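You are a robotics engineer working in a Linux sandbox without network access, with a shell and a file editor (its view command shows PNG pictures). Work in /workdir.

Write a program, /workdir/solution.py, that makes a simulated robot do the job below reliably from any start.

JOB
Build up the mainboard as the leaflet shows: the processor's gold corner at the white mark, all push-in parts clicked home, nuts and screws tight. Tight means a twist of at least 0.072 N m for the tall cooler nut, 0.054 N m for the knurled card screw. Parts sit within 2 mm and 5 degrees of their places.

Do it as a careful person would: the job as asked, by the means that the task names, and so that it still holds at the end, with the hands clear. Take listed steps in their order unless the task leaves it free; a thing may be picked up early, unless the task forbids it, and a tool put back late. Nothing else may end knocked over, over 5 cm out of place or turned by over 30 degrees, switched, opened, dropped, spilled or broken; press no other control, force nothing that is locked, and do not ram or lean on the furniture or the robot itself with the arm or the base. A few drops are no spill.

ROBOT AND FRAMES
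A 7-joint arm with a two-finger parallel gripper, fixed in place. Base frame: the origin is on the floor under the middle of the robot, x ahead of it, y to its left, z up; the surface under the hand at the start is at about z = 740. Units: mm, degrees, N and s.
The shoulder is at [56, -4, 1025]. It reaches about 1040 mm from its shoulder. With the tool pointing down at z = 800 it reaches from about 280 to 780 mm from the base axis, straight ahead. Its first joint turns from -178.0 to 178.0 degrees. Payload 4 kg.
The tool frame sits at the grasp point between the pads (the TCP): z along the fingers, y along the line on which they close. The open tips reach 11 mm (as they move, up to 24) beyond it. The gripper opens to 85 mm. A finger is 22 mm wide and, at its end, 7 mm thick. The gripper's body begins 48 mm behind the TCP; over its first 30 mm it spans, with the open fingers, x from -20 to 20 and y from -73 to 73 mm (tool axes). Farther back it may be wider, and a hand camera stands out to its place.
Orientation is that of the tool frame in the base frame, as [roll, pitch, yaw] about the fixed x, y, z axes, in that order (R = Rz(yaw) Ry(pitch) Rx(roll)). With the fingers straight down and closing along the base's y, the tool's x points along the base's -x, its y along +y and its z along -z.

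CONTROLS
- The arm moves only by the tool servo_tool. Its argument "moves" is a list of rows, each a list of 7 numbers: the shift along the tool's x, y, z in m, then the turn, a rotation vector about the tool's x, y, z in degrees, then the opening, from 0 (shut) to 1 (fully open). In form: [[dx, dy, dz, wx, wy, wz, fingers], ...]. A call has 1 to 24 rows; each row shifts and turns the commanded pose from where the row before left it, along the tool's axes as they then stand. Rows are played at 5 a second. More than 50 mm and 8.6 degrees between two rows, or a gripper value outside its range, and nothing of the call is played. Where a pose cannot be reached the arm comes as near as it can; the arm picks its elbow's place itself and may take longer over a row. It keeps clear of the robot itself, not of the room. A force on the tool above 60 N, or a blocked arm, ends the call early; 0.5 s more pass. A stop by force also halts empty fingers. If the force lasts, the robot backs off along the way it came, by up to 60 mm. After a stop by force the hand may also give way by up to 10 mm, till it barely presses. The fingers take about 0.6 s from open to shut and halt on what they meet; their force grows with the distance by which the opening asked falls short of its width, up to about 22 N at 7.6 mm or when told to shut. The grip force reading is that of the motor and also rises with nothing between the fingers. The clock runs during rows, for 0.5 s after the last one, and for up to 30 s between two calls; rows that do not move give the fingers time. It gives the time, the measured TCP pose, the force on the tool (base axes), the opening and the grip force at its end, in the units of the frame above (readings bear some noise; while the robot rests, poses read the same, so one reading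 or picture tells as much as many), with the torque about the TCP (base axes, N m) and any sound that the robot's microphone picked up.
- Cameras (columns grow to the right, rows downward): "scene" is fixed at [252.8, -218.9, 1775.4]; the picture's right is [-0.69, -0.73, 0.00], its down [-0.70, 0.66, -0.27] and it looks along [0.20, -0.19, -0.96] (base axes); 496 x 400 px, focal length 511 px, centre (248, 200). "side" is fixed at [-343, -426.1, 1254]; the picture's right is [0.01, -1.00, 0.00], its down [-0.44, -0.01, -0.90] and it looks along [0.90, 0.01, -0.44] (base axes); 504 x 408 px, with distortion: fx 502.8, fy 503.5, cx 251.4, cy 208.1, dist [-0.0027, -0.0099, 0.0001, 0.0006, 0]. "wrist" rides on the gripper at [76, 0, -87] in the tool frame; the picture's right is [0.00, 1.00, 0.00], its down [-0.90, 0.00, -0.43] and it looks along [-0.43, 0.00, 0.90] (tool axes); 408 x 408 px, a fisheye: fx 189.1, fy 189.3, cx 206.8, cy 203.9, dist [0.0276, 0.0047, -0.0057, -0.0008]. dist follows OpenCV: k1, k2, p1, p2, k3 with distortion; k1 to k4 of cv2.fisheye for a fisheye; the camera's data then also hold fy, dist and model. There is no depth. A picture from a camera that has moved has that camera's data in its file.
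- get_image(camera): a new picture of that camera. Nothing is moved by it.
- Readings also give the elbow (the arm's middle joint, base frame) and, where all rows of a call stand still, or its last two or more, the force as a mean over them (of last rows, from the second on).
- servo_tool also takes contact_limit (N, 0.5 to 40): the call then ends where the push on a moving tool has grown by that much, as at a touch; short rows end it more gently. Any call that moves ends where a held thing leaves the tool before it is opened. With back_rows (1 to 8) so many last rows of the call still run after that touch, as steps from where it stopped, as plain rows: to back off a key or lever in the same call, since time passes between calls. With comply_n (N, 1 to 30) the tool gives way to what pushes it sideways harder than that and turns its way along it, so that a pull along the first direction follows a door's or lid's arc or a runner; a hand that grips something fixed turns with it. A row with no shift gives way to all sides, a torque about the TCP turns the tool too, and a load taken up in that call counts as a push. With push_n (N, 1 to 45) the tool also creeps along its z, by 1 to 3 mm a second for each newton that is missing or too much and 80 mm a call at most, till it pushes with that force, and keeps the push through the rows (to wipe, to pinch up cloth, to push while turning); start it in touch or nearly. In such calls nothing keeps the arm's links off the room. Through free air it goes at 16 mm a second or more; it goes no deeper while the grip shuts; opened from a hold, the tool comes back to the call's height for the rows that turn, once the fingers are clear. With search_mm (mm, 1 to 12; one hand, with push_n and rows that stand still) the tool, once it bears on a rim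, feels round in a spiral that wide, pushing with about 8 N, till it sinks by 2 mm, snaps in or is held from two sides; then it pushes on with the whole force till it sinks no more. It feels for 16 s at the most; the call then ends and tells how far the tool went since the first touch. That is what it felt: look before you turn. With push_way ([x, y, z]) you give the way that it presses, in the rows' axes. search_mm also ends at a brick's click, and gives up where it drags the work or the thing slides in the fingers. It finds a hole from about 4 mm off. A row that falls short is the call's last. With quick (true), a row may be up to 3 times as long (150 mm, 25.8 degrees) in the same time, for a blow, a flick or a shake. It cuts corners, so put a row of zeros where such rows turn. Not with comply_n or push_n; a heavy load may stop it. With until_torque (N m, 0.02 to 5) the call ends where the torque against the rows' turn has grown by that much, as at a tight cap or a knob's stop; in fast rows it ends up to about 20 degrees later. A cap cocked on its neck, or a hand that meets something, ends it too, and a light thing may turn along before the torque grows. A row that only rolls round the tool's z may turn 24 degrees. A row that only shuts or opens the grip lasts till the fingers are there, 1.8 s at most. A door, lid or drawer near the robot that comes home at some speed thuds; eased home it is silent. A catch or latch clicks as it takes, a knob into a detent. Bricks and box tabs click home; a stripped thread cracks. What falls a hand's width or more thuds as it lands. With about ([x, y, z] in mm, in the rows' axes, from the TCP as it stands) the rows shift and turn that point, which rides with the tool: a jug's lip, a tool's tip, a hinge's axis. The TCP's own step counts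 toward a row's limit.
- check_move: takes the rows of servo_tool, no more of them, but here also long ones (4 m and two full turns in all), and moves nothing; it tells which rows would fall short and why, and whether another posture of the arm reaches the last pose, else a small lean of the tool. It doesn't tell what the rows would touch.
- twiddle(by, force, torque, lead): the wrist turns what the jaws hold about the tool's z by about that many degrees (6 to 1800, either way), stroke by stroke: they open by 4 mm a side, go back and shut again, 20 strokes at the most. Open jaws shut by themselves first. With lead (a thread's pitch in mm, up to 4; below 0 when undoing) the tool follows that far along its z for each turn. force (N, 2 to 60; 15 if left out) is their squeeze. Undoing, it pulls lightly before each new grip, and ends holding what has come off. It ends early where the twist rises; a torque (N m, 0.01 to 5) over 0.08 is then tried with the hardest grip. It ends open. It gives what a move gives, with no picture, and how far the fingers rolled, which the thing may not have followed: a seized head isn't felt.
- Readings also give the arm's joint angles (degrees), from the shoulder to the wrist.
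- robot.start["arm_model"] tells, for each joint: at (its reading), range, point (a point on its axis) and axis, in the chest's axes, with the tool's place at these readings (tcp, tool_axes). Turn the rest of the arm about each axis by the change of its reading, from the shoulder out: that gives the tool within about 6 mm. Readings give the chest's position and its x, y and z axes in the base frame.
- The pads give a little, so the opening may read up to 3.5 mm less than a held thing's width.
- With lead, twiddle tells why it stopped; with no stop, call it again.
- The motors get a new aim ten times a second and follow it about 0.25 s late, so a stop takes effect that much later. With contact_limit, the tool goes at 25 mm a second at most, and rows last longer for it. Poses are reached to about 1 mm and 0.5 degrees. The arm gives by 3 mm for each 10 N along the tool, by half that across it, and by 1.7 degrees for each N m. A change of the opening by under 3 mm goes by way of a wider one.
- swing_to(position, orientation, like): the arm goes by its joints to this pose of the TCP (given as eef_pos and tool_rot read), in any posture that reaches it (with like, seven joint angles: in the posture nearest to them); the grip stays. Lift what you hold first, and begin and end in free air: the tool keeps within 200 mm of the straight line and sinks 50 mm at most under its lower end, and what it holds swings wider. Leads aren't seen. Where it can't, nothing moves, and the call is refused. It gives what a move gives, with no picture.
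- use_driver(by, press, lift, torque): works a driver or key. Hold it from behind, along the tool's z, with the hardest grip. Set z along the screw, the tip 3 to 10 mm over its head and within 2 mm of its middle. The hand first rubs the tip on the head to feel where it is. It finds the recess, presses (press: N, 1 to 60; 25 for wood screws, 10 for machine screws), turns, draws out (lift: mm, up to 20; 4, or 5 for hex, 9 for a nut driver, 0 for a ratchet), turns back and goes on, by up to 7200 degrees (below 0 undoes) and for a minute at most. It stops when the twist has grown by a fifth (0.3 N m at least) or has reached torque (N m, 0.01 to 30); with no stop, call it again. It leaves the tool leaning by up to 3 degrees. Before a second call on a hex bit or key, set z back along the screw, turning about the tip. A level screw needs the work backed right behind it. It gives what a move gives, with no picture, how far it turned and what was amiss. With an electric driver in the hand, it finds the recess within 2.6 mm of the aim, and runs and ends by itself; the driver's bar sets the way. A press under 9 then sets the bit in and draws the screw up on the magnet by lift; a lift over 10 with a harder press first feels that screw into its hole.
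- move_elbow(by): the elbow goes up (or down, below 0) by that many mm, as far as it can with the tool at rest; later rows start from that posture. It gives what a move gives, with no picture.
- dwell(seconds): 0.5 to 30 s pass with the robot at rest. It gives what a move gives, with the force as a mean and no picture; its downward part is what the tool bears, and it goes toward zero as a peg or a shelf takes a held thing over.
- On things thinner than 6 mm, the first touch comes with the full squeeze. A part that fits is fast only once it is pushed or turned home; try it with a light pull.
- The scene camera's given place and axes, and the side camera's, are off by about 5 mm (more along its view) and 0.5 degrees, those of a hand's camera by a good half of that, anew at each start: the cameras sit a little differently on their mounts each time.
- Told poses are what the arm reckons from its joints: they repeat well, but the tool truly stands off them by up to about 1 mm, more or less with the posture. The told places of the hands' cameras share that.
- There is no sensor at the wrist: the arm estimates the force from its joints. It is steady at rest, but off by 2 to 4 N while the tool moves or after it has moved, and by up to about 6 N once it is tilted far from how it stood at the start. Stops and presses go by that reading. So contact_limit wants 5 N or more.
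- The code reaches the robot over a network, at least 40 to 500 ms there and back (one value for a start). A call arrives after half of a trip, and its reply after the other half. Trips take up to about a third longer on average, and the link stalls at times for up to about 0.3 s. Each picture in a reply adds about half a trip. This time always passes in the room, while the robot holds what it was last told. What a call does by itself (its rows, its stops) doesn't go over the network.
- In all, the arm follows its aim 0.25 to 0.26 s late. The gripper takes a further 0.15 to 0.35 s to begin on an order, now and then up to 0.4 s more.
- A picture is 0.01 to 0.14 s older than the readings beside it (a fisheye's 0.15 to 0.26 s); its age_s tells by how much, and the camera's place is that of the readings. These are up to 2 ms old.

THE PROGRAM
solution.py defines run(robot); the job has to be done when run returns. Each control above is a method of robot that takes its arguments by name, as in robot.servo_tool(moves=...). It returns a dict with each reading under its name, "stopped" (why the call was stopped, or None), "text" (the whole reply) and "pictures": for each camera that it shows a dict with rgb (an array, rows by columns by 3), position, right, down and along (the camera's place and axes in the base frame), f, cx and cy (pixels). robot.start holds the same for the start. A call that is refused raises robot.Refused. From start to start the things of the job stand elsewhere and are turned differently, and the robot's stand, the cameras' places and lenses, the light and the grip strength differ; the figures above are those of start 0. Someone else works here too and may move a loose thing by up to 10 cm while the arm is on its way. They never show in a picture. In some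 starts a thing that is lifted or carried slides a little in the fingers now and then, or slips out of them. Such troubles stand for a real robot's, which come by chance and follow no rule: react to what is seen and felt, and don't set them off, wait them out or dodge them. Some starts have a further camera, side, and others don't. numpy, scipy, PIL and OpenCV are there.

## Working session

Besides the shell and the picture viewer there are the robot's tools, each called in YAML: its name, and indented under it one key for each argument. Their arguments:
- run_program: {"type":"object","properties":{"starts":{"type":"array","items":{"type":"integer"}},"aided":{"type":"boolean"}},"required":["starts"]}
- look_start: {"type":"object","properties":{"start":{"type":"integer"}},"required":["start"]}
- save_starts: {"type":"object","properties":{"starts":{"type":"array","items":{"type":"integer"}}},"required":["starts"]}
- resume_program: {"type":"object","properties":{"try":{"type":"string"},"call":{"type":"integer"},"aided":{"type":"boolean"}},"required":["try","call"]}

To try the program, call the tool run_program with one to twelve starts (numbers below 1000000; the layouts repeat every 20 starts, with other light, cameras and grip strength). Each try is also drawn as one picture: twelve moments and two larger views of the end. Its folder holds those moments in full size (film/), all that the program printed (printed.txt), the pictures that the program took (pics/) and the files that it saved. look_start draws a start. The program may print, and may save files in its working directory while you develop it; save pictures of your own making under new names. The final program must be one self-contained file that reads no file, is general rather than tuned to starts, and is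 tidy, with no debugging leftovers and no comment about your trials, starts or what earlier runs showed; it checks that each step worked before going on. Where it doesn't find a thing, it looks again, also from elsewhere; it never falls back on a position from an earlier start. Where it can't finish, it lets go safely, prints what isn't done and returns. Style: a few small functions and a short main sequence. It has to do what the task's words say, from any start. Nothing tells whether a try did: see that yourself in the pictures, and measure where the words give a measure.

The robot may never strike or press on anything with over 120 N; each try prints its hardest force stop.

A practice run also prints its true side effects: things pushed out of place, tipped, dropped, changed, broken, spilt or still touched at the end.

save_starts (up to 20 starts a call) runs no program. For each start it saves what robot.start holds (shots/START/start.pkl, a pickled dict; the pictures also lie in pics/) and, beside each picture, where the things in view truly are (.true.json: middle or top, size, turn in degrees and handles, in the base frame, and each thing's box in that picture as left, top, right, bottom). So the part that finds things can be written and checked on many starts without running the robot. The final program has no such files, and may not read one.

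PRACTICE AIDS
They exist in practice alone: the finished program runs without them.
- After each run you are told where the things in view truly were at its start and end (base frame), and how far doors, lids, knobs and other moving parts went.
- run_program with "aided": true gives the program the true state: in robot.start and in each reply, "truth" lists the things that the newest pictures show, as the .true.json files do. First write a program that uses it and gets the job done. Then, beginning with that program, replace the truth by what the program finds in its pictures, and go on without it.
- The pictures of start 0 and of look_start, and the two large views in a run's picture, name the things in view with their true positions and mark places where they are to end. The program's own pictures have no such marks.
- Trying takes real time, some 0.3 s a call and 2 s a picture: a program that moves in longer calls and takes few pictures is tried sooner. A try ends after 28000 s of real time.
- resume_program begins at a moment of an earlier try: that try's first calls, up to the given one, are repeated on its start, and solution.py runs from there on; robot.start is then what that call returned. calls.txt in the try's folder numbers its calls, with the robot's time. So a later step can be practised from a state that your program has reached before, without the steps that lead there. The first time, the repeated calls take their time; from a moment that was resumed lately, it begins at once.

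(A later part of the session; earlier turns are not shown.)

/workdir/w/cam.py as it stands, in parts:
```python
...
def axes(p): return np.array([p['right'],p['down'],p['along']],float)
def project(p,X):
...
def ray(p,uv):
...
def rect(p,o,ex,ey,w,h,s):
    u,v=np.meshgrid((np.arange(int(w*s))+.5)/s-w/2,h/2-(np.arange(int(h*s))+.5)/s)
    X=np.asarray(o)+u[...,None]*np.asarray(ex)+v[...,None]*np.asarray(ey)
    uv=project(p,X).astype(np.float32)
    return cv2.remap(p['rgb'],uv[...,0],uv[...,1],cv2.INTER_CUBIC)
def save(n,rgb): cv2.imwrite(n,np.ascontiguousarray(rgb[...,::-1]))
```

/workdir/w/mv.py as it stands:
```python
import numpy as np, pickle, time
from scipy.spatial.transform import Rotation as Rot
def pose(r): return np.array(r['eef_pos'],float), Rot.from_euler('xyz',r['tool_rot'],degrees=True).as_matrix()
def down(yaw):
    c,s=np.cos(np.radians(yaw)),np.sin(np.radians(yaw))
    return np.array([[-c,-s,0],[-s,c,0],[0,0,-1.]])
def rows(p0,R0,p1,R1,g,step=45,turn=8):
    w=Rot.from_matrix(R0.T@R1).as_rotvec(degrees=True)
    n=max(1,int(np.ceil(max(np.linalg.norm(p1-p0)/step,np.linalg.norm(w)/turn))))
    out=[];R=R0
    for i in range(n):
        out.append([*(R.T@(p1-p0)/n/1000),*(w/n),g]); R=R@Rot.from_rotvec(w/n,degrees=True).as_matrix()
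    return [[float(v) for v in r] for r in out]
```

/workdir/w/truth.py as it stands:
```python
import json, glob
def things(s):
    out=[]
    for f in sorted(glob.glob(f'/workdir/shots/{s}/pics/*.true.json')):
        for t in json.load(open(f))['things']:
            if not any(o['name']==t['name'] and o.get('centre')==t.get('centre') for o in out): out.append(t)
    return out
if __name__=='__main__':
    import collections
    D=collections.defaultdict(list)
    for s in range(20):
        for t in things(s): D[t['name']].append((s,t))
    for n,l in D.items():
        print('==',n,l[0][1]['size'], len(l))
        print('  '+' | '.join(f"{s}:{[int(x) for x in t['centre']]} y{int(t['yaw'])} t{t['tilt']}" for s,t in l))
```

View /workdir/w/leaf0.png

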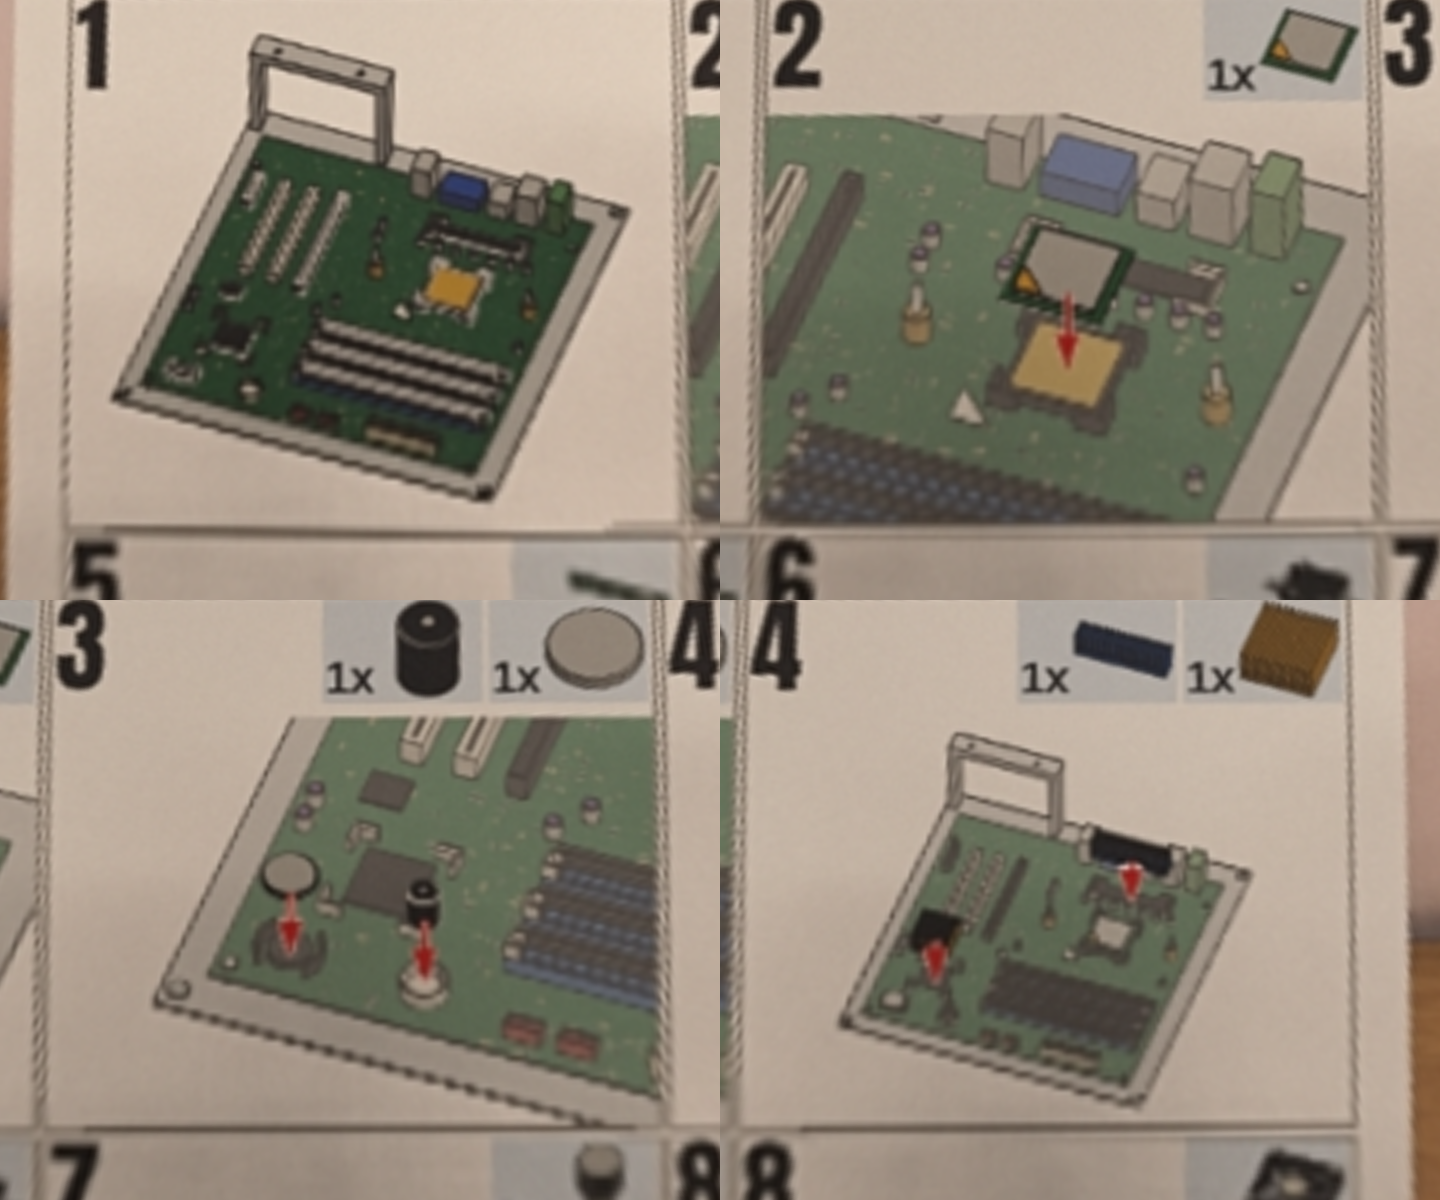

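View /workdir/w/leaf1.png

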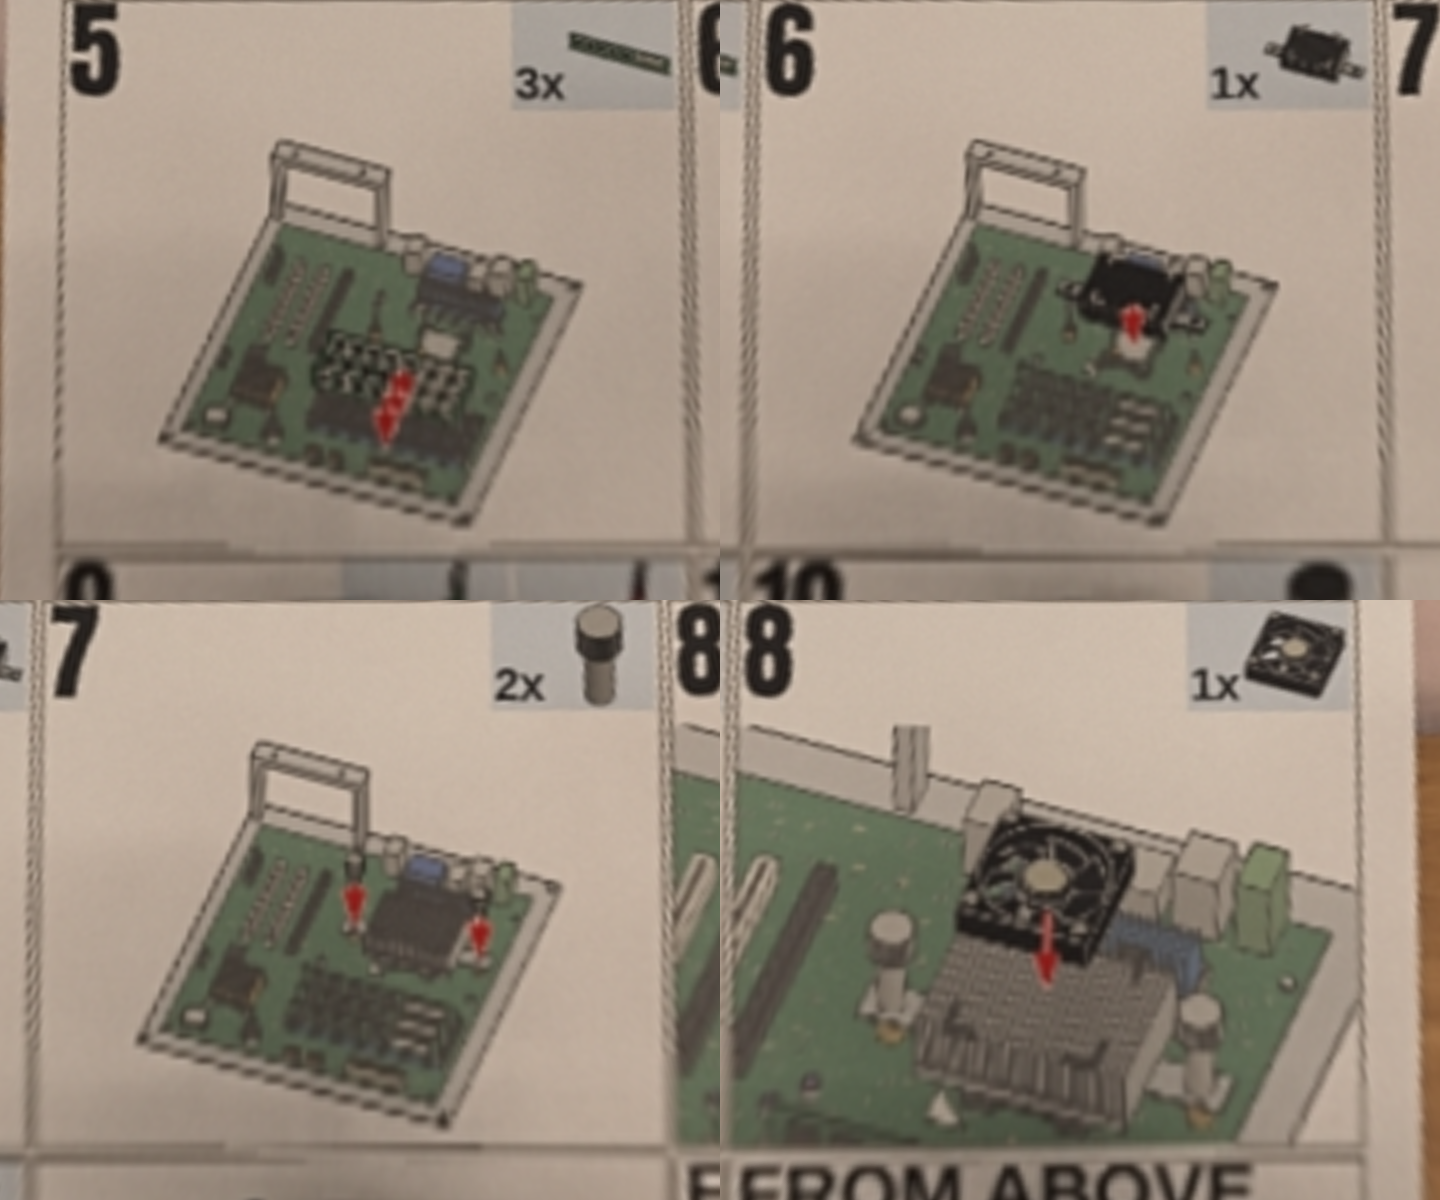

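View /workdir/w/leaf2.png

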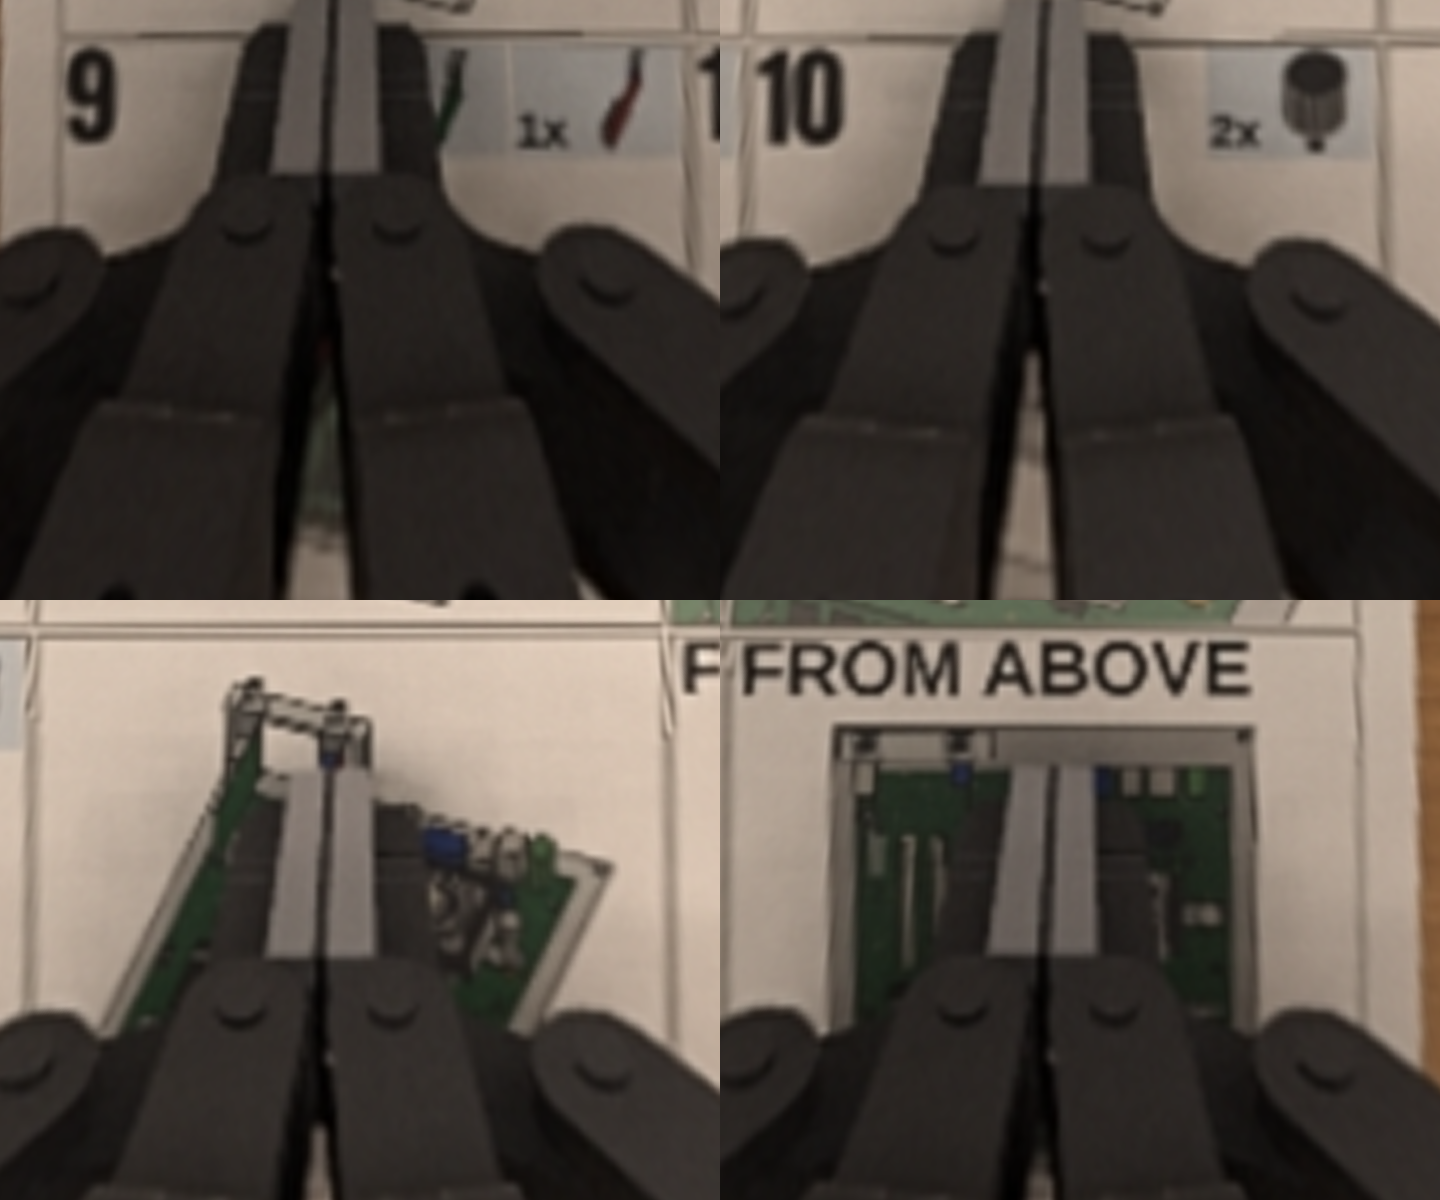

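```bash
cd /workdir/w
python3 -c "
from cam import *
import pickle
S=pickle.load(open('../runs/004_start0/shots.pkl','rb'))
I=[s[0]['rgb'] for s in S[12:]]
save('t.png',np.vstack([np.hstack(I[3*r:3*r+3]) for r in range(3)]))
"
```

```text
(no output)
```

View /workdir/w/t.png

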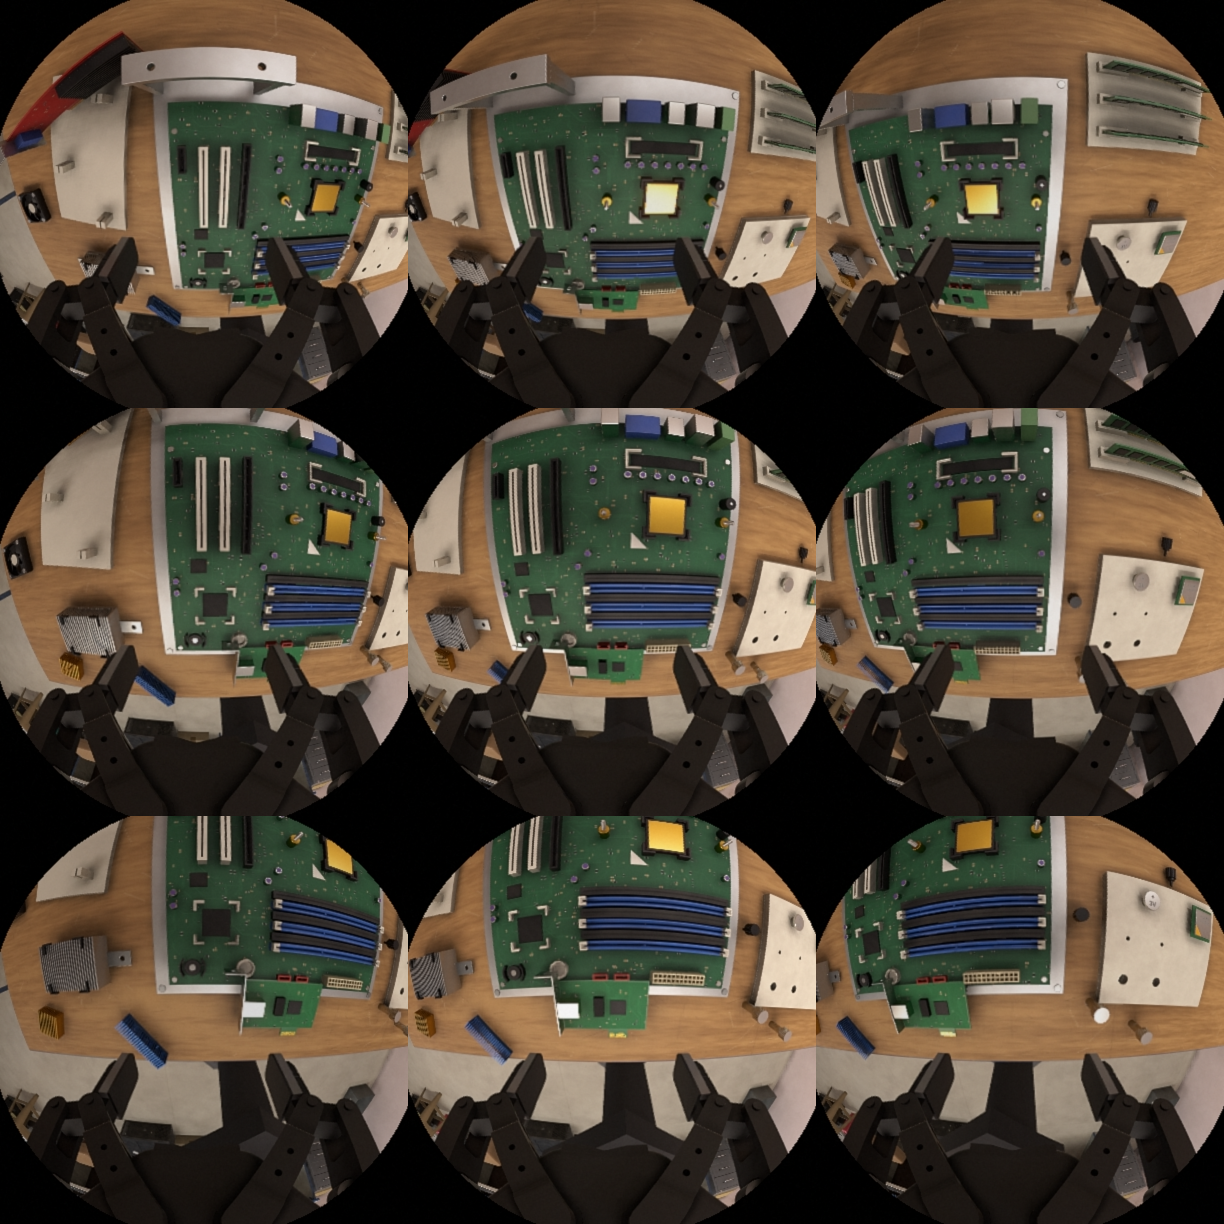

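```bash
cd /workdir; cat /workdir/w/mv.py > /workdir/solution.py; cat >> /workdir/solution.py <<'E'
CAM=np.array([76,0,-87.])
def run(robot):
    st={'r':robot.start}; st['p'],st['R']=pose(robot.start); shots=[]
    def go(p,R,g=1):
        p=np.array(p,float)
        rs=rows(st['p'],st['R'],p,R,g)
        for i in range(0,len(rs),24):
            st['r']=robot.servo_tool(moves=rs[i:i+24])
        st['p'],st['R']=p,R
        e1=pose(st['r'])[0]-p
        if st['r']['stopped']: print('STOP',st['r']['stopped']); st['p'],st['R']=pose(st['r'])
        st['r']=robot.dwell(seconds=0.5)
        q,Q=pose(st['r'])
        if len(shots)%6==0: print(len(shots),e1.round(1),(q-p).round(1),Rot.from_matrix(Q@R.T).as_rotvec(degrees=True).round(1),st['r']['joint angles'][6])
    def snap(tag,cam='wrist'):
        r=robot.get_image(camera=cam); shots.append(dict(r['pictures'][cam],tag=tag,tcp=pose(r),grip=r['grip_width'],q=r['joint angles'])); return r
    def tilt(yaw,t): return down(yaw)@Rot.from_euler('y',t,degrees=True).as_matrix()
    def look(tag,c,yaw,back,z,t=0):
        R=tilt(yaw,t); x=down(yaw)[:,0]
        cam=np.array([c[0],c[1],z])+x*back
        p=cam-R@CAM
        go(p,R); snap(tag)
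    t0=time.time()
    go([400,-350,1000],down(45))
    a=np.radians(-134.5); ex=np.array([np.cos(a),np.sin(a),0]); n=np.array([-np.sin(a),np.cos(a),0])
    c=np.array([470,-400,0.])
    for yaw in [45,135,225]:
        go([430,-380,960],down(yaw))
        look('board',c,yaw,50,1010)
        look('board',c,yaw,110,1010,-20)
        for u,v in [(-70,60),(60,60),(60,-60),(-70,-60)]:
            look('board',c+ex*u+n*v,yaw,30,950)
    go([430,-380,900],down(135))
    for nm,p,z in [('socket',c+ex*45+n*25,882),('vrm',c+ex*45+n*70,890),('dimm',c+ex*0-n*50,882),('dimm',c+ex*90-n*50,882),('chip',c-ex*75-n*75,890)]:
        look(nm,p,135,0,z); look(nm,p,135,50,z)
    go([400,-350,900],down(135))
    for nm,p,z in [('tray',[255,-555],892),('nut',[242,-411],900),('screw',[321,-460],890),('screw',[287,-586],892),('dimm',[390,-655],900),('net',[373,-281],892),('vrm',[443,-147],885),('chipset',[558,-65],885),('sink',[560,-167],900),('fan',[716,-157],890)]:
        for yaw in [135,45]:
            go([p[0],p[1],z-60],down(yaw))
            if yaw==135: look(nm,p,yaw,0,z)
            look(nm,p,yaw,110,z-12,-10)
    print(time.time()-t0)
    pickle.dump(shots,open('shots.pkl','wb'))
E
```

```text
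(no output)
```

run_program:
  starts: [0]

```text
start 0: the program crashed; ended at 7 s after 7 calls; force stops 0; side effects: none; picture: runs/005_start0/film.png
truly, at the start (base frame, mm): processor middle [226.0, -580.0, 763.0], turned -135.0 degrees; processor heat sink middle [560.0, -167.0, 757.0], turned -136.0 degrees; coin cell middle [288.0, -528.0, 763.0], turned -135.0 degrees; beeper middle [417.0, -505.0, 758.0], turned -15.0 degrees; tall cooler nut middle [242.0, -411.0, 759.0], turned -170.0 degrees; tall cooler nut middle [179.0, -435.0, 759.0], turned 159.0 degrees; small cooler fan middle [716.0, -157.0, 747.0], turned 141.0 degrees; square chipset heat sink middle [558.0, -65.0, 748.0], turned -154.0 degrees; long regulator heat sink middle [443.0, -147.0, 751.0], turned -8.0 degrees; long memory card middle [367.0, -633.0, 763.0], turned -133.0 degrees; long memory card middle [390.0, -655.0, 763.0], turned -133.0 degrees; long memory card middle [414.0, -677.0, 763.0], turned -133.0 degrees; graphics card middle [708.0, -334.0, 785.0], turned -22.0 degrees; knurled card screw middle [321.0, -460.0, 751.0], turned -151.0 degrees; network card middle [373.0, -281.0, 761.0], turned -68.0 degrees; knurled card screw middle [287.0, -586.0, 746.0], turned 45.0 degrees
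truly, at the end (base frame, mm): processor middle [226.0, -580.0, 763.0], turned -135.0 degrees; processor heat sink middle [560.0, -167.0, 757.0], turned -136.0 degrees; coin cell middle [288.0, -528.0, 763.0], turned -135.0 degrees; beeper middle [417.0, -505.0, 758.0], turned -15.0 degrees; tall cooler nut middle [242.0, -411.0, 759.0], turned -170.0 degrees; tall cooler nut middle [179.0, -435.0, 759.0], turned 159.0 degrees; small cooler fan middle [716.0, -157.0, 747.0], turned 141.0 degrees; square chipset heat sink middle [558.0, -65.0, 748.0], turned -154.0 degrees; long regulator heat sink middle [443.0, -147.0, 751.0], turned -8.0 degrees; long memory card middle [367.0, -633.0, 763.0], turned -133.0 degrees; long memory card middle [390.0, -655.0, 763.0], turned -133.0 degrees; long memory card middle [414.0, -677.0, 763.0], turned -133.0 degrees; graphics card middle [708.0, -334.0, 785.0], turned -22.0 degrees; knurled card screw middle [321.0, -460.0, 751.0], turned -151.0 degrees; network card middle [373.0, -281.0, 761.0], turned -68.0 degrees; knurled card screw middle [287.0, -586.0, 746.0], turned 45.0 degrees
0 [ 0.2 -0.7 -0.5] [ 0.1 -0.3  0. ] [0.1 0.1 0.1] -90.7
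0 [ 0.  -0.1  0.3] [-0.2  0.2 -0.2] [0.1 0.1 0.1] -91.5
0 [ 0.3  0.  -0.4] [ 0.2  0.2 -0.4] [0.1 0.1 0.1] -95.2
Traceback (most recent call last):
  File "solution.py", line 42, in run
    look('board',c,yaw,50,1010)
    ~~~~^^^^^^^^^^^^^^^^^^^^^^^
  File "solution.py", line 35, in look
    go(p,R); snap(tag)
             ~~~~^^^^^
  File "solution.py", line 29, in snap
    r=robot.get_image(camera=cam); shots.append(dict(r['pictures'][cam],tag=tag,tcp=pose(r),grip=r['grip_width'],q=r['joint angles'])); return r
                                                                                    ~~~~^^^
  File "solution.py", line 3, in pose
    def pose(r): return np.array(r['eef_pos'],float), Rot.from_euler('xyz',r['tool_rot'],degrees=True).as_matrix()
                                 ~^^^^^^^^^^^
KeyError: 'eef_pos'
```

```bash
cd /workdir; sed -i "s/tcp=pose(r),grip=r\['grip_width'\],q=r\['joint angles'\]/tcp=pose(st['r']),grip=st['r']['grip_width'],q=st['r']['joint angles']/" solution.py
```

```text
(no output)
```

run_program:
  starts: [0]

```text
start 0: the program ran to its end; ended at 251 s after 226 calls; force stops 0; side effects: none; picture: runs/006_start0/film.png
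truly, at the start (base frame, mm): processor middle [226.0, -580.0, 763.0], turned -135.0 degrees; processor heat sink middle [560.0, -167.0, 757.0], turned -136.0 degrees; coin cell middle [288.0, -528.0, 763.0], turned -135.0 degrees; beeper middle [417.0, -505.0, 758.0], turned -15.0 degrees; tall cooler nut middle [242.0, -411.0, 759.0], turned -170.0 degrees; tall cooler nut middle [179.0, -435.0, 759.0], turned 159.0 degrees; small cooler fan middle [716.0, -157.0, 747.0], turned 141.0 degrees; square chipset heat sink middle [558.0, -65.0, 748.0], turned -154.0 degrees; long regulator heat sink middle [443.0, -147.0, 751.0], turned -8.0 degrees; long memory card middle [367.0, -633.0, 763.0], turned -133.0 degrees; long memory card middle [390.0, -655.0, 763.0], turned -133.0 degrees; long memory card middle [414.0, -677.0, 763.0], turned -133.0 degrees; graphics card middle [708.0, -334.0, 785.0], turned -22.0 degrees; knurled card screw middle [321.0, -460.0, 751.0], turned -151.0 degrees; network card middle [373.0, -281.0, 761.0], turned -68.0 degrees; knurled card screw middle [287.0, -586.0, 746.0], turned 45.0 degrees
truly, at the end (base frame, mm): processor middle [226.0, -580.0, 763.0], turned -135.0 degrees; processor heat sink middle [560.0, -167.0, 757.0], turned -136.0 degrees; coin cell middle [288.0, -528.0, 763.0], turned -135.0 degrees; beeper middle [417.0, -505.0, 758.0], turned -15.0 degrees; tall cooler nut middle [242.0, -411.0, 759.0], turned -170.0 degrees; tall cooler nut middle [179.0, -435.0, 759.0], turned 159.0 degrees; small cooler fan middle [716.0, -157.0, 747.0], turned 141.0 degrees; square chipset heat sink middle [558.0, -65.0, 748.0], turned -154.0 degrees; long regulator heat sink middle [443.0, -147.0, 751.0], turned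 -8.0 degrees; long memory card middle [367.0, -633.0, 763.0], turned -133.0 degrees; long memory card middle [390.0, -655.0, 763.0], turned -133.0 degrees; long memory card middle [414.0, -677.0, 763.0], turned -133.0 degrees; graphics card middle [708.0, -334.0, 785.0], turned -22.0 degrees; knurled card screw middle [321.0, -460.0, 751.0], turned -151.0 degrees; network card middle [373.0, -281.0, 761.0], turned -68.0 degrees; knurled card screw middle [287.0, -586.0, 746.0], turned 45.0 degrees
0 [ 0.2 -0.7 -0.5] [ 0.1 -0.3  0. ] [0.1 0.1 0.1] -90.7
0 [ 0.  -0.1  0.3] [-0.2  0.2 -0.2] [0.1 0.1 0.1] -91.5
0 [ 0.3  0.  -0.4] [ 0.2  0.2 -0.4] [0.1 0.1 0.1] -95.2
6 [ 0.2  0.5 -0.8] [0.1 0.3 0.2] [-0.1  0.  -0.1] -11.6
6 [ 0.2 -0.5  0.1] [-0.1  0.  -0.4] [-0.1  0.  -0.1] -14.4
12 [0.2 0.8 0.2] [0.2 0.8 0.2] [-0.  -0.  -0.2] 58.8
12 [ 0.4  0.8 -0.3] [0.1 0.8 0.2] [ 0.   0.  -0.1] 61.6
18 [ 0.2 -0.1  1. ] [-0.4 -0.2  0.1] [-0.   0.   0.1] -23.5
18 [0.2 0.3 1. ] [0.4 0.3 1.1] [-0.1  0.1  0.1] -25.5
24 [0.4 0.4 0. ] [0.4 0.4 0.2] [-0.1  0.1  0.2] -23.9
30 [-0.3  0.6  0.9] [-0.3  0.6  1.1] [0.  0.  0.1] -76.8
30 [0.9 1.7 0.4] [0.8 1.5 0.6] [ 0.2 -0.1  0.1] -68.5
36 [0.3 0.8 0.5] [0.2 0.7 0.5] [ 0.4 -0.1  0.1] -89.7
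36 [1.2 0.7 1.2] [-0.3  1.   0.4] [ 0.1 -0.  -0.2] -79.7
42 [-41.1  46.9  -7.1] [-41.   47.1  -7.3] [ -2.5  -3.1 -11.3] -87.2
42 [-41.7  49.2  -5.7] [-42.3  49.   -7.1] [ -2.3  -3.1 -11.4] -78.7
48 [ 58.   26.5 -20. ] [ 58.2  26.6 -19.8] [ -1.9  -3.  -11.1] -139.2
48 [ 56.6  28.8 -20.2] [ 56.4  28.5 -20.3] [ -2.   -2.8 -11.1] -130.0
54 [ 50.4   5.6 -12.4] [ 50.2   5.1 -12.4] [ -1.9  -3.2 -11.3] -140.9
54 [ 49.    7.2 -12.6] [ 49.    7.2 -12.9] [ -1.9  -3.  -11.2] -133.0
218.05186653137207
```

```bash
cd /workdir/w
cat > ba.py <<'E'
from cam import *
import pickle,sys,time
from scipy.spatial.transform import Rotation as Rot
from scipy.optimize import least_squares
from scipy.sparse import lil_matrix
def feats(p,z=748,s=2.2,w=300):
    o=np.array([*p['position'][:2],z])+np.array([*p['along'][:2],0])*0.5*(p['position'][2]-z)
    im=rect(p,o,[1,0,0],[0,1,0],w,w,s)
    g=cv2.cvtColor(im,cv2.COLOR_RGB2GRAY)
    k,d=cv2.SIFT_create(1500,contrastThreshold=0.02).detectAndCompute(g,None)
    xy=np.array([q.pt for q in k]); X=np.c_[o[0]+(xy[:,0]+.25)/s-w/2,o[1]+w/2-(xy[:,1]+.25)/s,np.full(len(k),z)]
    uv=project(p,X); ok=(uv[:,1]<235)&(np.hypot(uv[:,0]-p['cx'],uv[:,1]-p['cy'])<190)
    return X[ok],uv[ok],d[ok]
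def adjust(p,h,dv=np.zeros(6)):
    t,R=p['tcp']; q=dict(p)
    Q=Rot.from_rotvec(np.radians(R@h[3:]+dv[3:])).as_matrix()
    q['position']=np.asarray(p['position'])+R@h[:3]+dv[:3]
    A=axes(p)@Q.T; q['right'],q['down'],q['along']=A
    return q
def solve(S,free=True):
    F=[feats(p) for p in S]; M=[]
    for i in range(len(S)):
        for j in range(i):
            if np.linalg.norm(S[i]['position'][:2]-S[j]['position'][:2])>260 or min(len(F[i][0]),len(F[j][0]))<3: continue
            m=cv2.BFMatcher().knnMatch(F[i][2],F[j][2],k=2)
            m=np.array([(a.queryIdx,a.trainIdx) for a,b in m if a.distance<0.7*b.distance]).reshape(-1,2)
            m=m[np.linalg.norm(F[i][0][m[:,0]]-F[j][0][m[:,1]],axis=1)<14]
            if len(m)>=8: m=m[np.random.permutation(len(m))[:60]]; M.append((i,j,ray(S[i],F[i][1][m[:,0]]),ray(S[j],F[j][1][m[:,1]])))
    print('pairs',len(M),sum(len(m[2]) for m in M))
    def cams(x):
        out=[]
        for i,p in enumerate(S):
            t,R=p['tcp']; dv=x[6+6*i:12+6*i] if len(x)>6 else np.zeros(6)
            out.append((p['position']+R@x[:3]+dv[:3],Rot.from_rotvec(np.radians(R@x[3:6]+dv[3:])).as_matrix()))
        return out
    def res(x):
        C=cams(x); r=[]
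        for i,j,a,b in M:
            a=a@C[i][1].T; b=b@C[j][1].T; t=C[j][0]-C[i][0]
            r.append(189*(np.cross(a,b)@t)/np.sqrt((np.cross(a,t)**2).sum(1)+(np.cross(b,t)**2).sum(1)))
        if len(x)>6: r.append((x[6:].reshape(-1,6)/[.4,.4,.4,.05,.05,.05]).ravel()*0.3)
        r.append(x[:6]/[3,3,3,.3,.3,.3]*.3)
        return np.concatenate(r)
    r=least_squares(res,np.zeros(6),loss='soft_l1',f_scale=0.3); print('hand-eye',r.x.round(3),np.median(abs(r.fun)))
    x=np.r_[r.x,np.zeros(6*len(S))]
    if free:
        J=lil_matrix((len(res(x)),len(x))); k=0; J[:,:6]=1
        for i,j,a,b in M: J[k:k+len(a),6+6*i:12+6*i]=1; J[k:k+len(a),6+6*j:12+6*j]=1; k+=len(a)
        for i in range(6*len(S)): J[k+i,6+i]=1
        r=least_squares(res,x,jac_sparsity=J,loss='soft_l1',f_scale=0.3,x_scale=np.tile([1,1,1,.2,.2,.2],len(S)+1),max_nfev=40); x=r.x
        print('free',x[:6].round(3),np.median(abs(r.fun)),x[6:].reshape(-1,6).std(0).round(3))
    return [adjust(p,x[:6],x[6+6*i:12+6*i]) for i,p in enumerate(S)]
if __name__=='__main__':
    S=pickle.load(open(sys.argv[1]+'/shots.pkl','rb'))
    t,R=S[0]['tcp'];print(R.T@(S[0]['position']-t),axes(S[0])@R)
    pickle.dump(solve(S),open(sys.argv[1]+'/cal.pkl','wb'))
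E
time python3 ba.py ../runs/006_start0
```

```text
[ 7.65801648e+01  8.16974304e-02 -8.64002412e+01] [[ 1.08311119e-03  9.99999948e-01 -9.34882188e-06]
 [-9.02692870e-01  9.16484002e-04 -4.30299422e-01]
 [-4.30352183e-01  4.81928538e-04  9.02707182e-01]]Traceback (most recent call last):
  File "/workdir/w/ba.py", line 56, in <module>
    pickle.dump(solve(S),open(sys.argv[1]+'/cal.pkl','wb'))
                ~~~~~^^^
  File "/workdir/w/ba.py", line 27, in solve
    m=m[np.linalg.norm(F[i][0][m[:,0]]-F[j][0][m[:,1]],axis=1)<14]
                       ~~~~~~~^^^^^^^^
IndexError: arrays used as indices must be of integer (or boolean) type

real	0m6.914s
user	0m9.665s
sys	0m0.416s
```

```bash
cd /workdir/w; sed -i 's/0.7\*b.distance\])/0.7*b.distance],int)/' ba.py; time python3 ba.py ../runs/006_start0; python3 -c "
import pickle,numpy as np
from cam import *
for s in range(8):
    d=pickle.load(open(f'../shots/{s}/start.pkl','rb'));p=d['pictures']['wrist']
    from mv import pose
    t,R=pose(d);print((R.T@(p['position']-t)).round(1),(axes(p)@R).round(3).tolist(),p['f'],p['cx'],p['cy'],p['dist'])
"
```

```text
[ 7.65801648e+01  8.16974304e-02 -8.64002412e+01] [[ 1.08311119e-03  9.99999948e-01 -9.34882188e-06]
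 [-9.02692870e-01  9.16484002e-04 -4.30299422e-01]
 [-4.30352183e-01  4.81928538e-04  9.02707182e-01]]
pairs 326 8209
hand-eye [-0.554  3.986  4.097 -0.105  0.041  0.118] 0.18363133948285754
free [-0.524  4.275  4.111 -0.011  0.007  0.127] 0.15058935462935646 [0.351 1.111 0.403 0.024 0.024 0.029]
[ 76.5   0.1 -86.3] [[0.001, 1.0, 0.0], [-0.903, 0.001, -0.43], [-0.43, 0.0, 0.903]] 189.1 206.8 203.9 [ 0.0276  0.0047 -0.0057 -0.0008]
[ 76.3   0.2 -86.2] [[-0.001, 1.0, -0.0], [-0.903, -0.001, -0.429], [-0.429, 0.0, 0.903]] 189.1 206.8 203.9 [ 0.0276  0.0047 -0.0057 -0.0008]
[ 76.   -0.1 -85.9] [[0.0, 1.0, -0.001], [-0.903, -0.0, -0.429], [-0.429, 0.001, 0.903]] 189.1 206.8 203.9 [ 0.0276  0.0047 -0.0057 -0.0008]
[ 75.5   0.4 -84. ] [[0.0, 1.0, 0.001], [-0.903, 0.001, -0.43], [-0.43, -0.0, 0.903]] 189.1 206.8 203.9 [ 0.0276  0.0047 -0.0057 -0.0008]
[ 76.2  -0.1 -86. ] [[0.001, 1.0, 0.001], [-0.902, 0.001, -0.432], [-0.432, -0.001, 0.902]] 189.1 206.8 203.9 [ 0.0276  0.0047 -0.0057 -0.0008]
[ 76.3  -0.3 -86.1] [[-0.001, 1.0, 0.002], [-0.902, 0.0, -0.431], [-0.431, -0.002, 0.902]] 189.1 206.8 203.9 [ 0.0276  0.0047 -0.0057 -0.0008]
[ 76.   -0.1 -86. ] [[0.001, 1.0, -0.001], [-0.903, 0.001, -0.43], [-0.43, 0.002, 0.903]] 189.1 206.8 203.9 [ 0.0276  0.0047 -0.0057 -0.0008]
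[ 76.2   0.4 -86. ] [[0.001, 1.0, -0.0], [-0.902, 0.0, -0.43], [-0.43, 0.001, 0.902]] 189.1 206.8 203.9 [ 0.0276  0.0047 -0.0057 -0.0008]
real	0m31.763s
user	0m35.947s
sys	0m0.399s
```

```bash
cd /workdir/w; cat > mos.py <<'E'
from cam import *
import pickle
def frame(o,yaw):
    a=np.radians(yaw); return np.array(o,float),np.array([np.cos(a),np.sin(a),0]),np.array([-np.sin(a),np.cos(a),0])
def view(p,o,ex,ey,w,h,s):
    u,v=np.meshgrid((np.arange(int(w*s))+.5)/s-w/2,h/2-(np.arange(int(h*s))+.5)/s)
    X=np.asarray(o)+u[...,None]*ex+v[...,None]*ey
    uv=project(p,X).astype(np.float32)
    ok=(np.hypot(uv[...,0]-p['cx'],uv[...,1]-p['cy'])<200)&(uv[...,1]>2)&((uv[...,1]<232)|((abs(uv[...,0]-200)<60)&(uv[...,1]<310)))
    d=X-p['position']; n=np.cross(ex,ey); L=np.linalg.norm(d,axis=-1)
    return cv2.remap(p['rgb'],uv[...,0],uv[...,1],cv2.INTER_CUBIC).astype(np.float32),ok,abs(d@n)/L,L
def mosaic(S,o,ex,ey,w,h,s,pw=40):
    A=0;W=1e-30
    for p in S:
        im,ok,c,L=view(p,o,ex,ey,w,h,s); wt=ok*c**pw*(100/L)**6
        A=A+im*wt[...,None]; W=W+wt
    return (A/W[...,None]).clip(0,255).astype(np.uint8)
def grid(im,u0,v0,s,step=10,gain=1.0):
    im=(255*(im/255.)**(1/gain)).astype(np.uint8).copy(); H,W=im.shape[:2]; w,h=W/s,H/s
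    for u in np.arange(np.ceil((u0-w/2)/step)*step,u0+w/2,step):
        x=int(round((u-u0+w/2)*s-.5)); cv2.line(im,(x,0),(x,6),(255,255,0)); cv2.putText(im,'%g'%u,(x-10,18),0,.36,(255,255,0))
        for v in np.arange(np.ceil((v0-h/2)/step)*step,v0+h/2,step):
            y=int(round((v0+h/2-v)*s-.5)); cv2.drawMarker(im,(x,y),(255,0,255),0,5)
    for v in np.arange(np.ceil((v0-h/2)/step)*step,v0+h/2,step):
        y=int(round((v0+h/2-v)*s-.5)); cv2.line(im,(0,y),(6,y),(255,255,0)); cv2.putText(im,'%g'%v,(8,y+4),0,.36,(255,255,0))
    return im
def sweep(S,o,ex,ey,w,h,zs,s=2):
    n=np.cross(ex,ey); out=[]
    for z in zs:
        V=[view(p,o+n*z,ex,ey,w,h,s) for p in S]; V=[v[0].mean(-1) for v in V if v[1].all()]
        V=np.array([(v-cv2.GaussianBlur(v,(0,0),3*s)).ravel() for v in V]); V/=np.linalg.norm(V,axis=1,keepdims=True)
        out.append(((V@V.T).sum()-len(V))/(len(V)**2-len(V)))
    return np.array(out)
E
python3 -c "
from mos import *
S=pickle.load(open('../runs/006_start0/cal.pkl','rb'))
o,ex,ey=frame([470,-400,740],-134.5)
zs=np.arange(-6,16,1.)
for u,v in [(-60,70),(0,0),(100,-10),(-200,-110),(170,-130)]:
    r=sweep(S[:28],o+ex*u+ey*v,ex,ey,24,24,zs);print(u,v,zs[r.argmax()],r.round(2))
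save('t.png',grid(mosaic(S[:28],o+[0,0,9],ex,ey,330,330,3.5),0,0,3.5,20,1.3))
"
```

```text
-60 70 15.0 [0.05 0.05 0.05 0.04 0.04 0.05 0.05 0.05 0.04 0.03 0.03 0.04 0.06 0.06
 0.06 0.07 0.08 0.1  0.11 0.11 0.13 0.15]
0 0 11.0 [0.   0.   0.   0.   0.   0.01 0.01 0.01 0.02 0.02 0.02 0.04 0.07 0.11
 0.19 0.31 0.42 0.43 0.31 0.18 0.1  0.05]
100 -10 15.0 [0.01 0.01 0.01 0.01 0.01 0.01 0.01 0.02 0.02 0.03 0.05 0.08 0.12 0.19
 0.29 0.37 0.4  0.36 0.33 0.32 0.38 0.47]
-200 -110 0.0 [0.15 0.19 0.25 0.34 0.4  0.44 0.45 0.44 0.4  0.35 0.29 0.22 0.15 0.1
 0.09 0.09 0.08 0.07 0.05 0.03 0.04 0.03]
170 -130 14.0 [0.3  0.29 0.31 0.34 0.33 0.28 0.23 0.22 0.25 0.34 0.4  0.4  0.43 0.45
 0.45 0.47 0.53 0.63 0.73 0.81 0.82 0.77]
```

View /workdir/w/t.png

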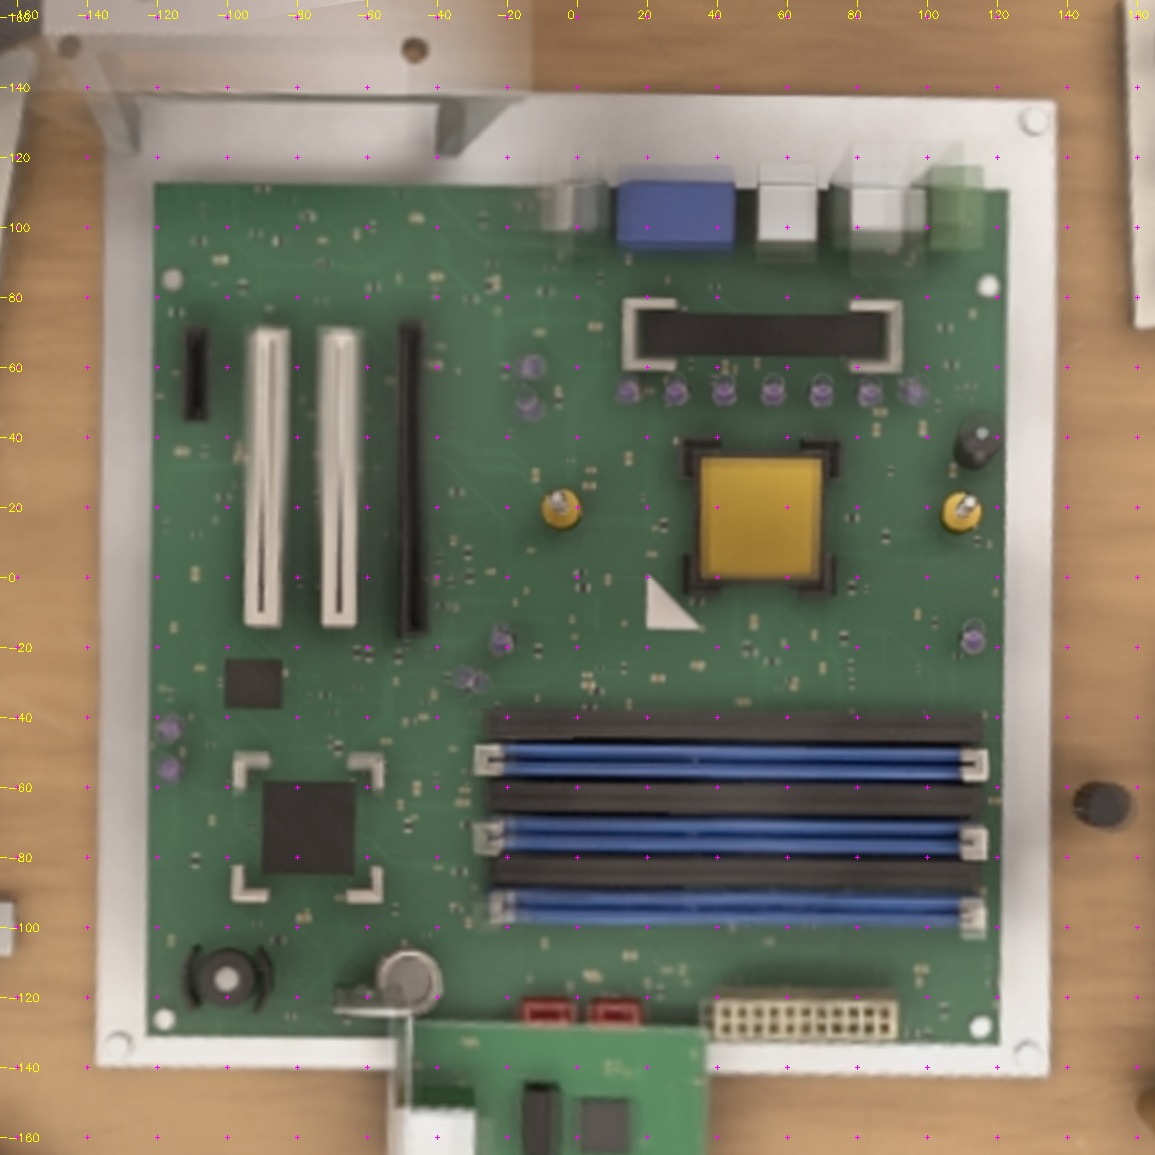

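```bash
cd /workdir/w; cat >> mos.py <<'E'
def zoom(p,X,w,px=400,up=(0,0,1)):
    d=np.asarray(X,float)-p['position']; d/=np.linalg.norm(d)
    up=np.array(up,float) if abs(d[2])<0.9 else -np.array(p['down'])
    ex=np.cross(d,up); ex/=np.linalg.norm(ex); ey=np.cross(ex,d)
    im=rect(p,X,ex,ey,w,w,(px+.01)/w)
    return (255*(im/255.)**(1/1.4)).astype(np.uint8)
def tile(I,n):
    I=list(I)+[np.zeros_like(I[0])]*(-len(I)%n)
    return np.vstack([np.hstack(I[i:i+n]) for i in range(0,len(I),n)])
def best(S,X,n=3):
    out=[]
    for i,p in enumerate(S):
        uv=project(p,X); d=np.asarray(X)-p['position']
        if np.hypot(uv[0]-p['cx'],uv[1]-p['cy'])<175 and (uv[1]<220 or abs(uv[0]-200)<45 and uv[1]<290): out.append((np.linalg.norm(d),i))
    return [i for _,i in sorted(out)[:n]]
E
python3 -c "
from mos import *
S=pickle.load(open('../runs/006_start0/cal.pkl','rb'))
I=[]
for X,w in [([226,-580,763],70),([288,-528,760],44),([242,-411,759],55),([321,-460,751],40),([287,-586,746],40),([417,-505,758],36)]:
    for i in best(S,X,4): I.append(zoom(S[i],X,w,300))
save('t.png',tile(I,4))
"
```

```text
(no output)
```

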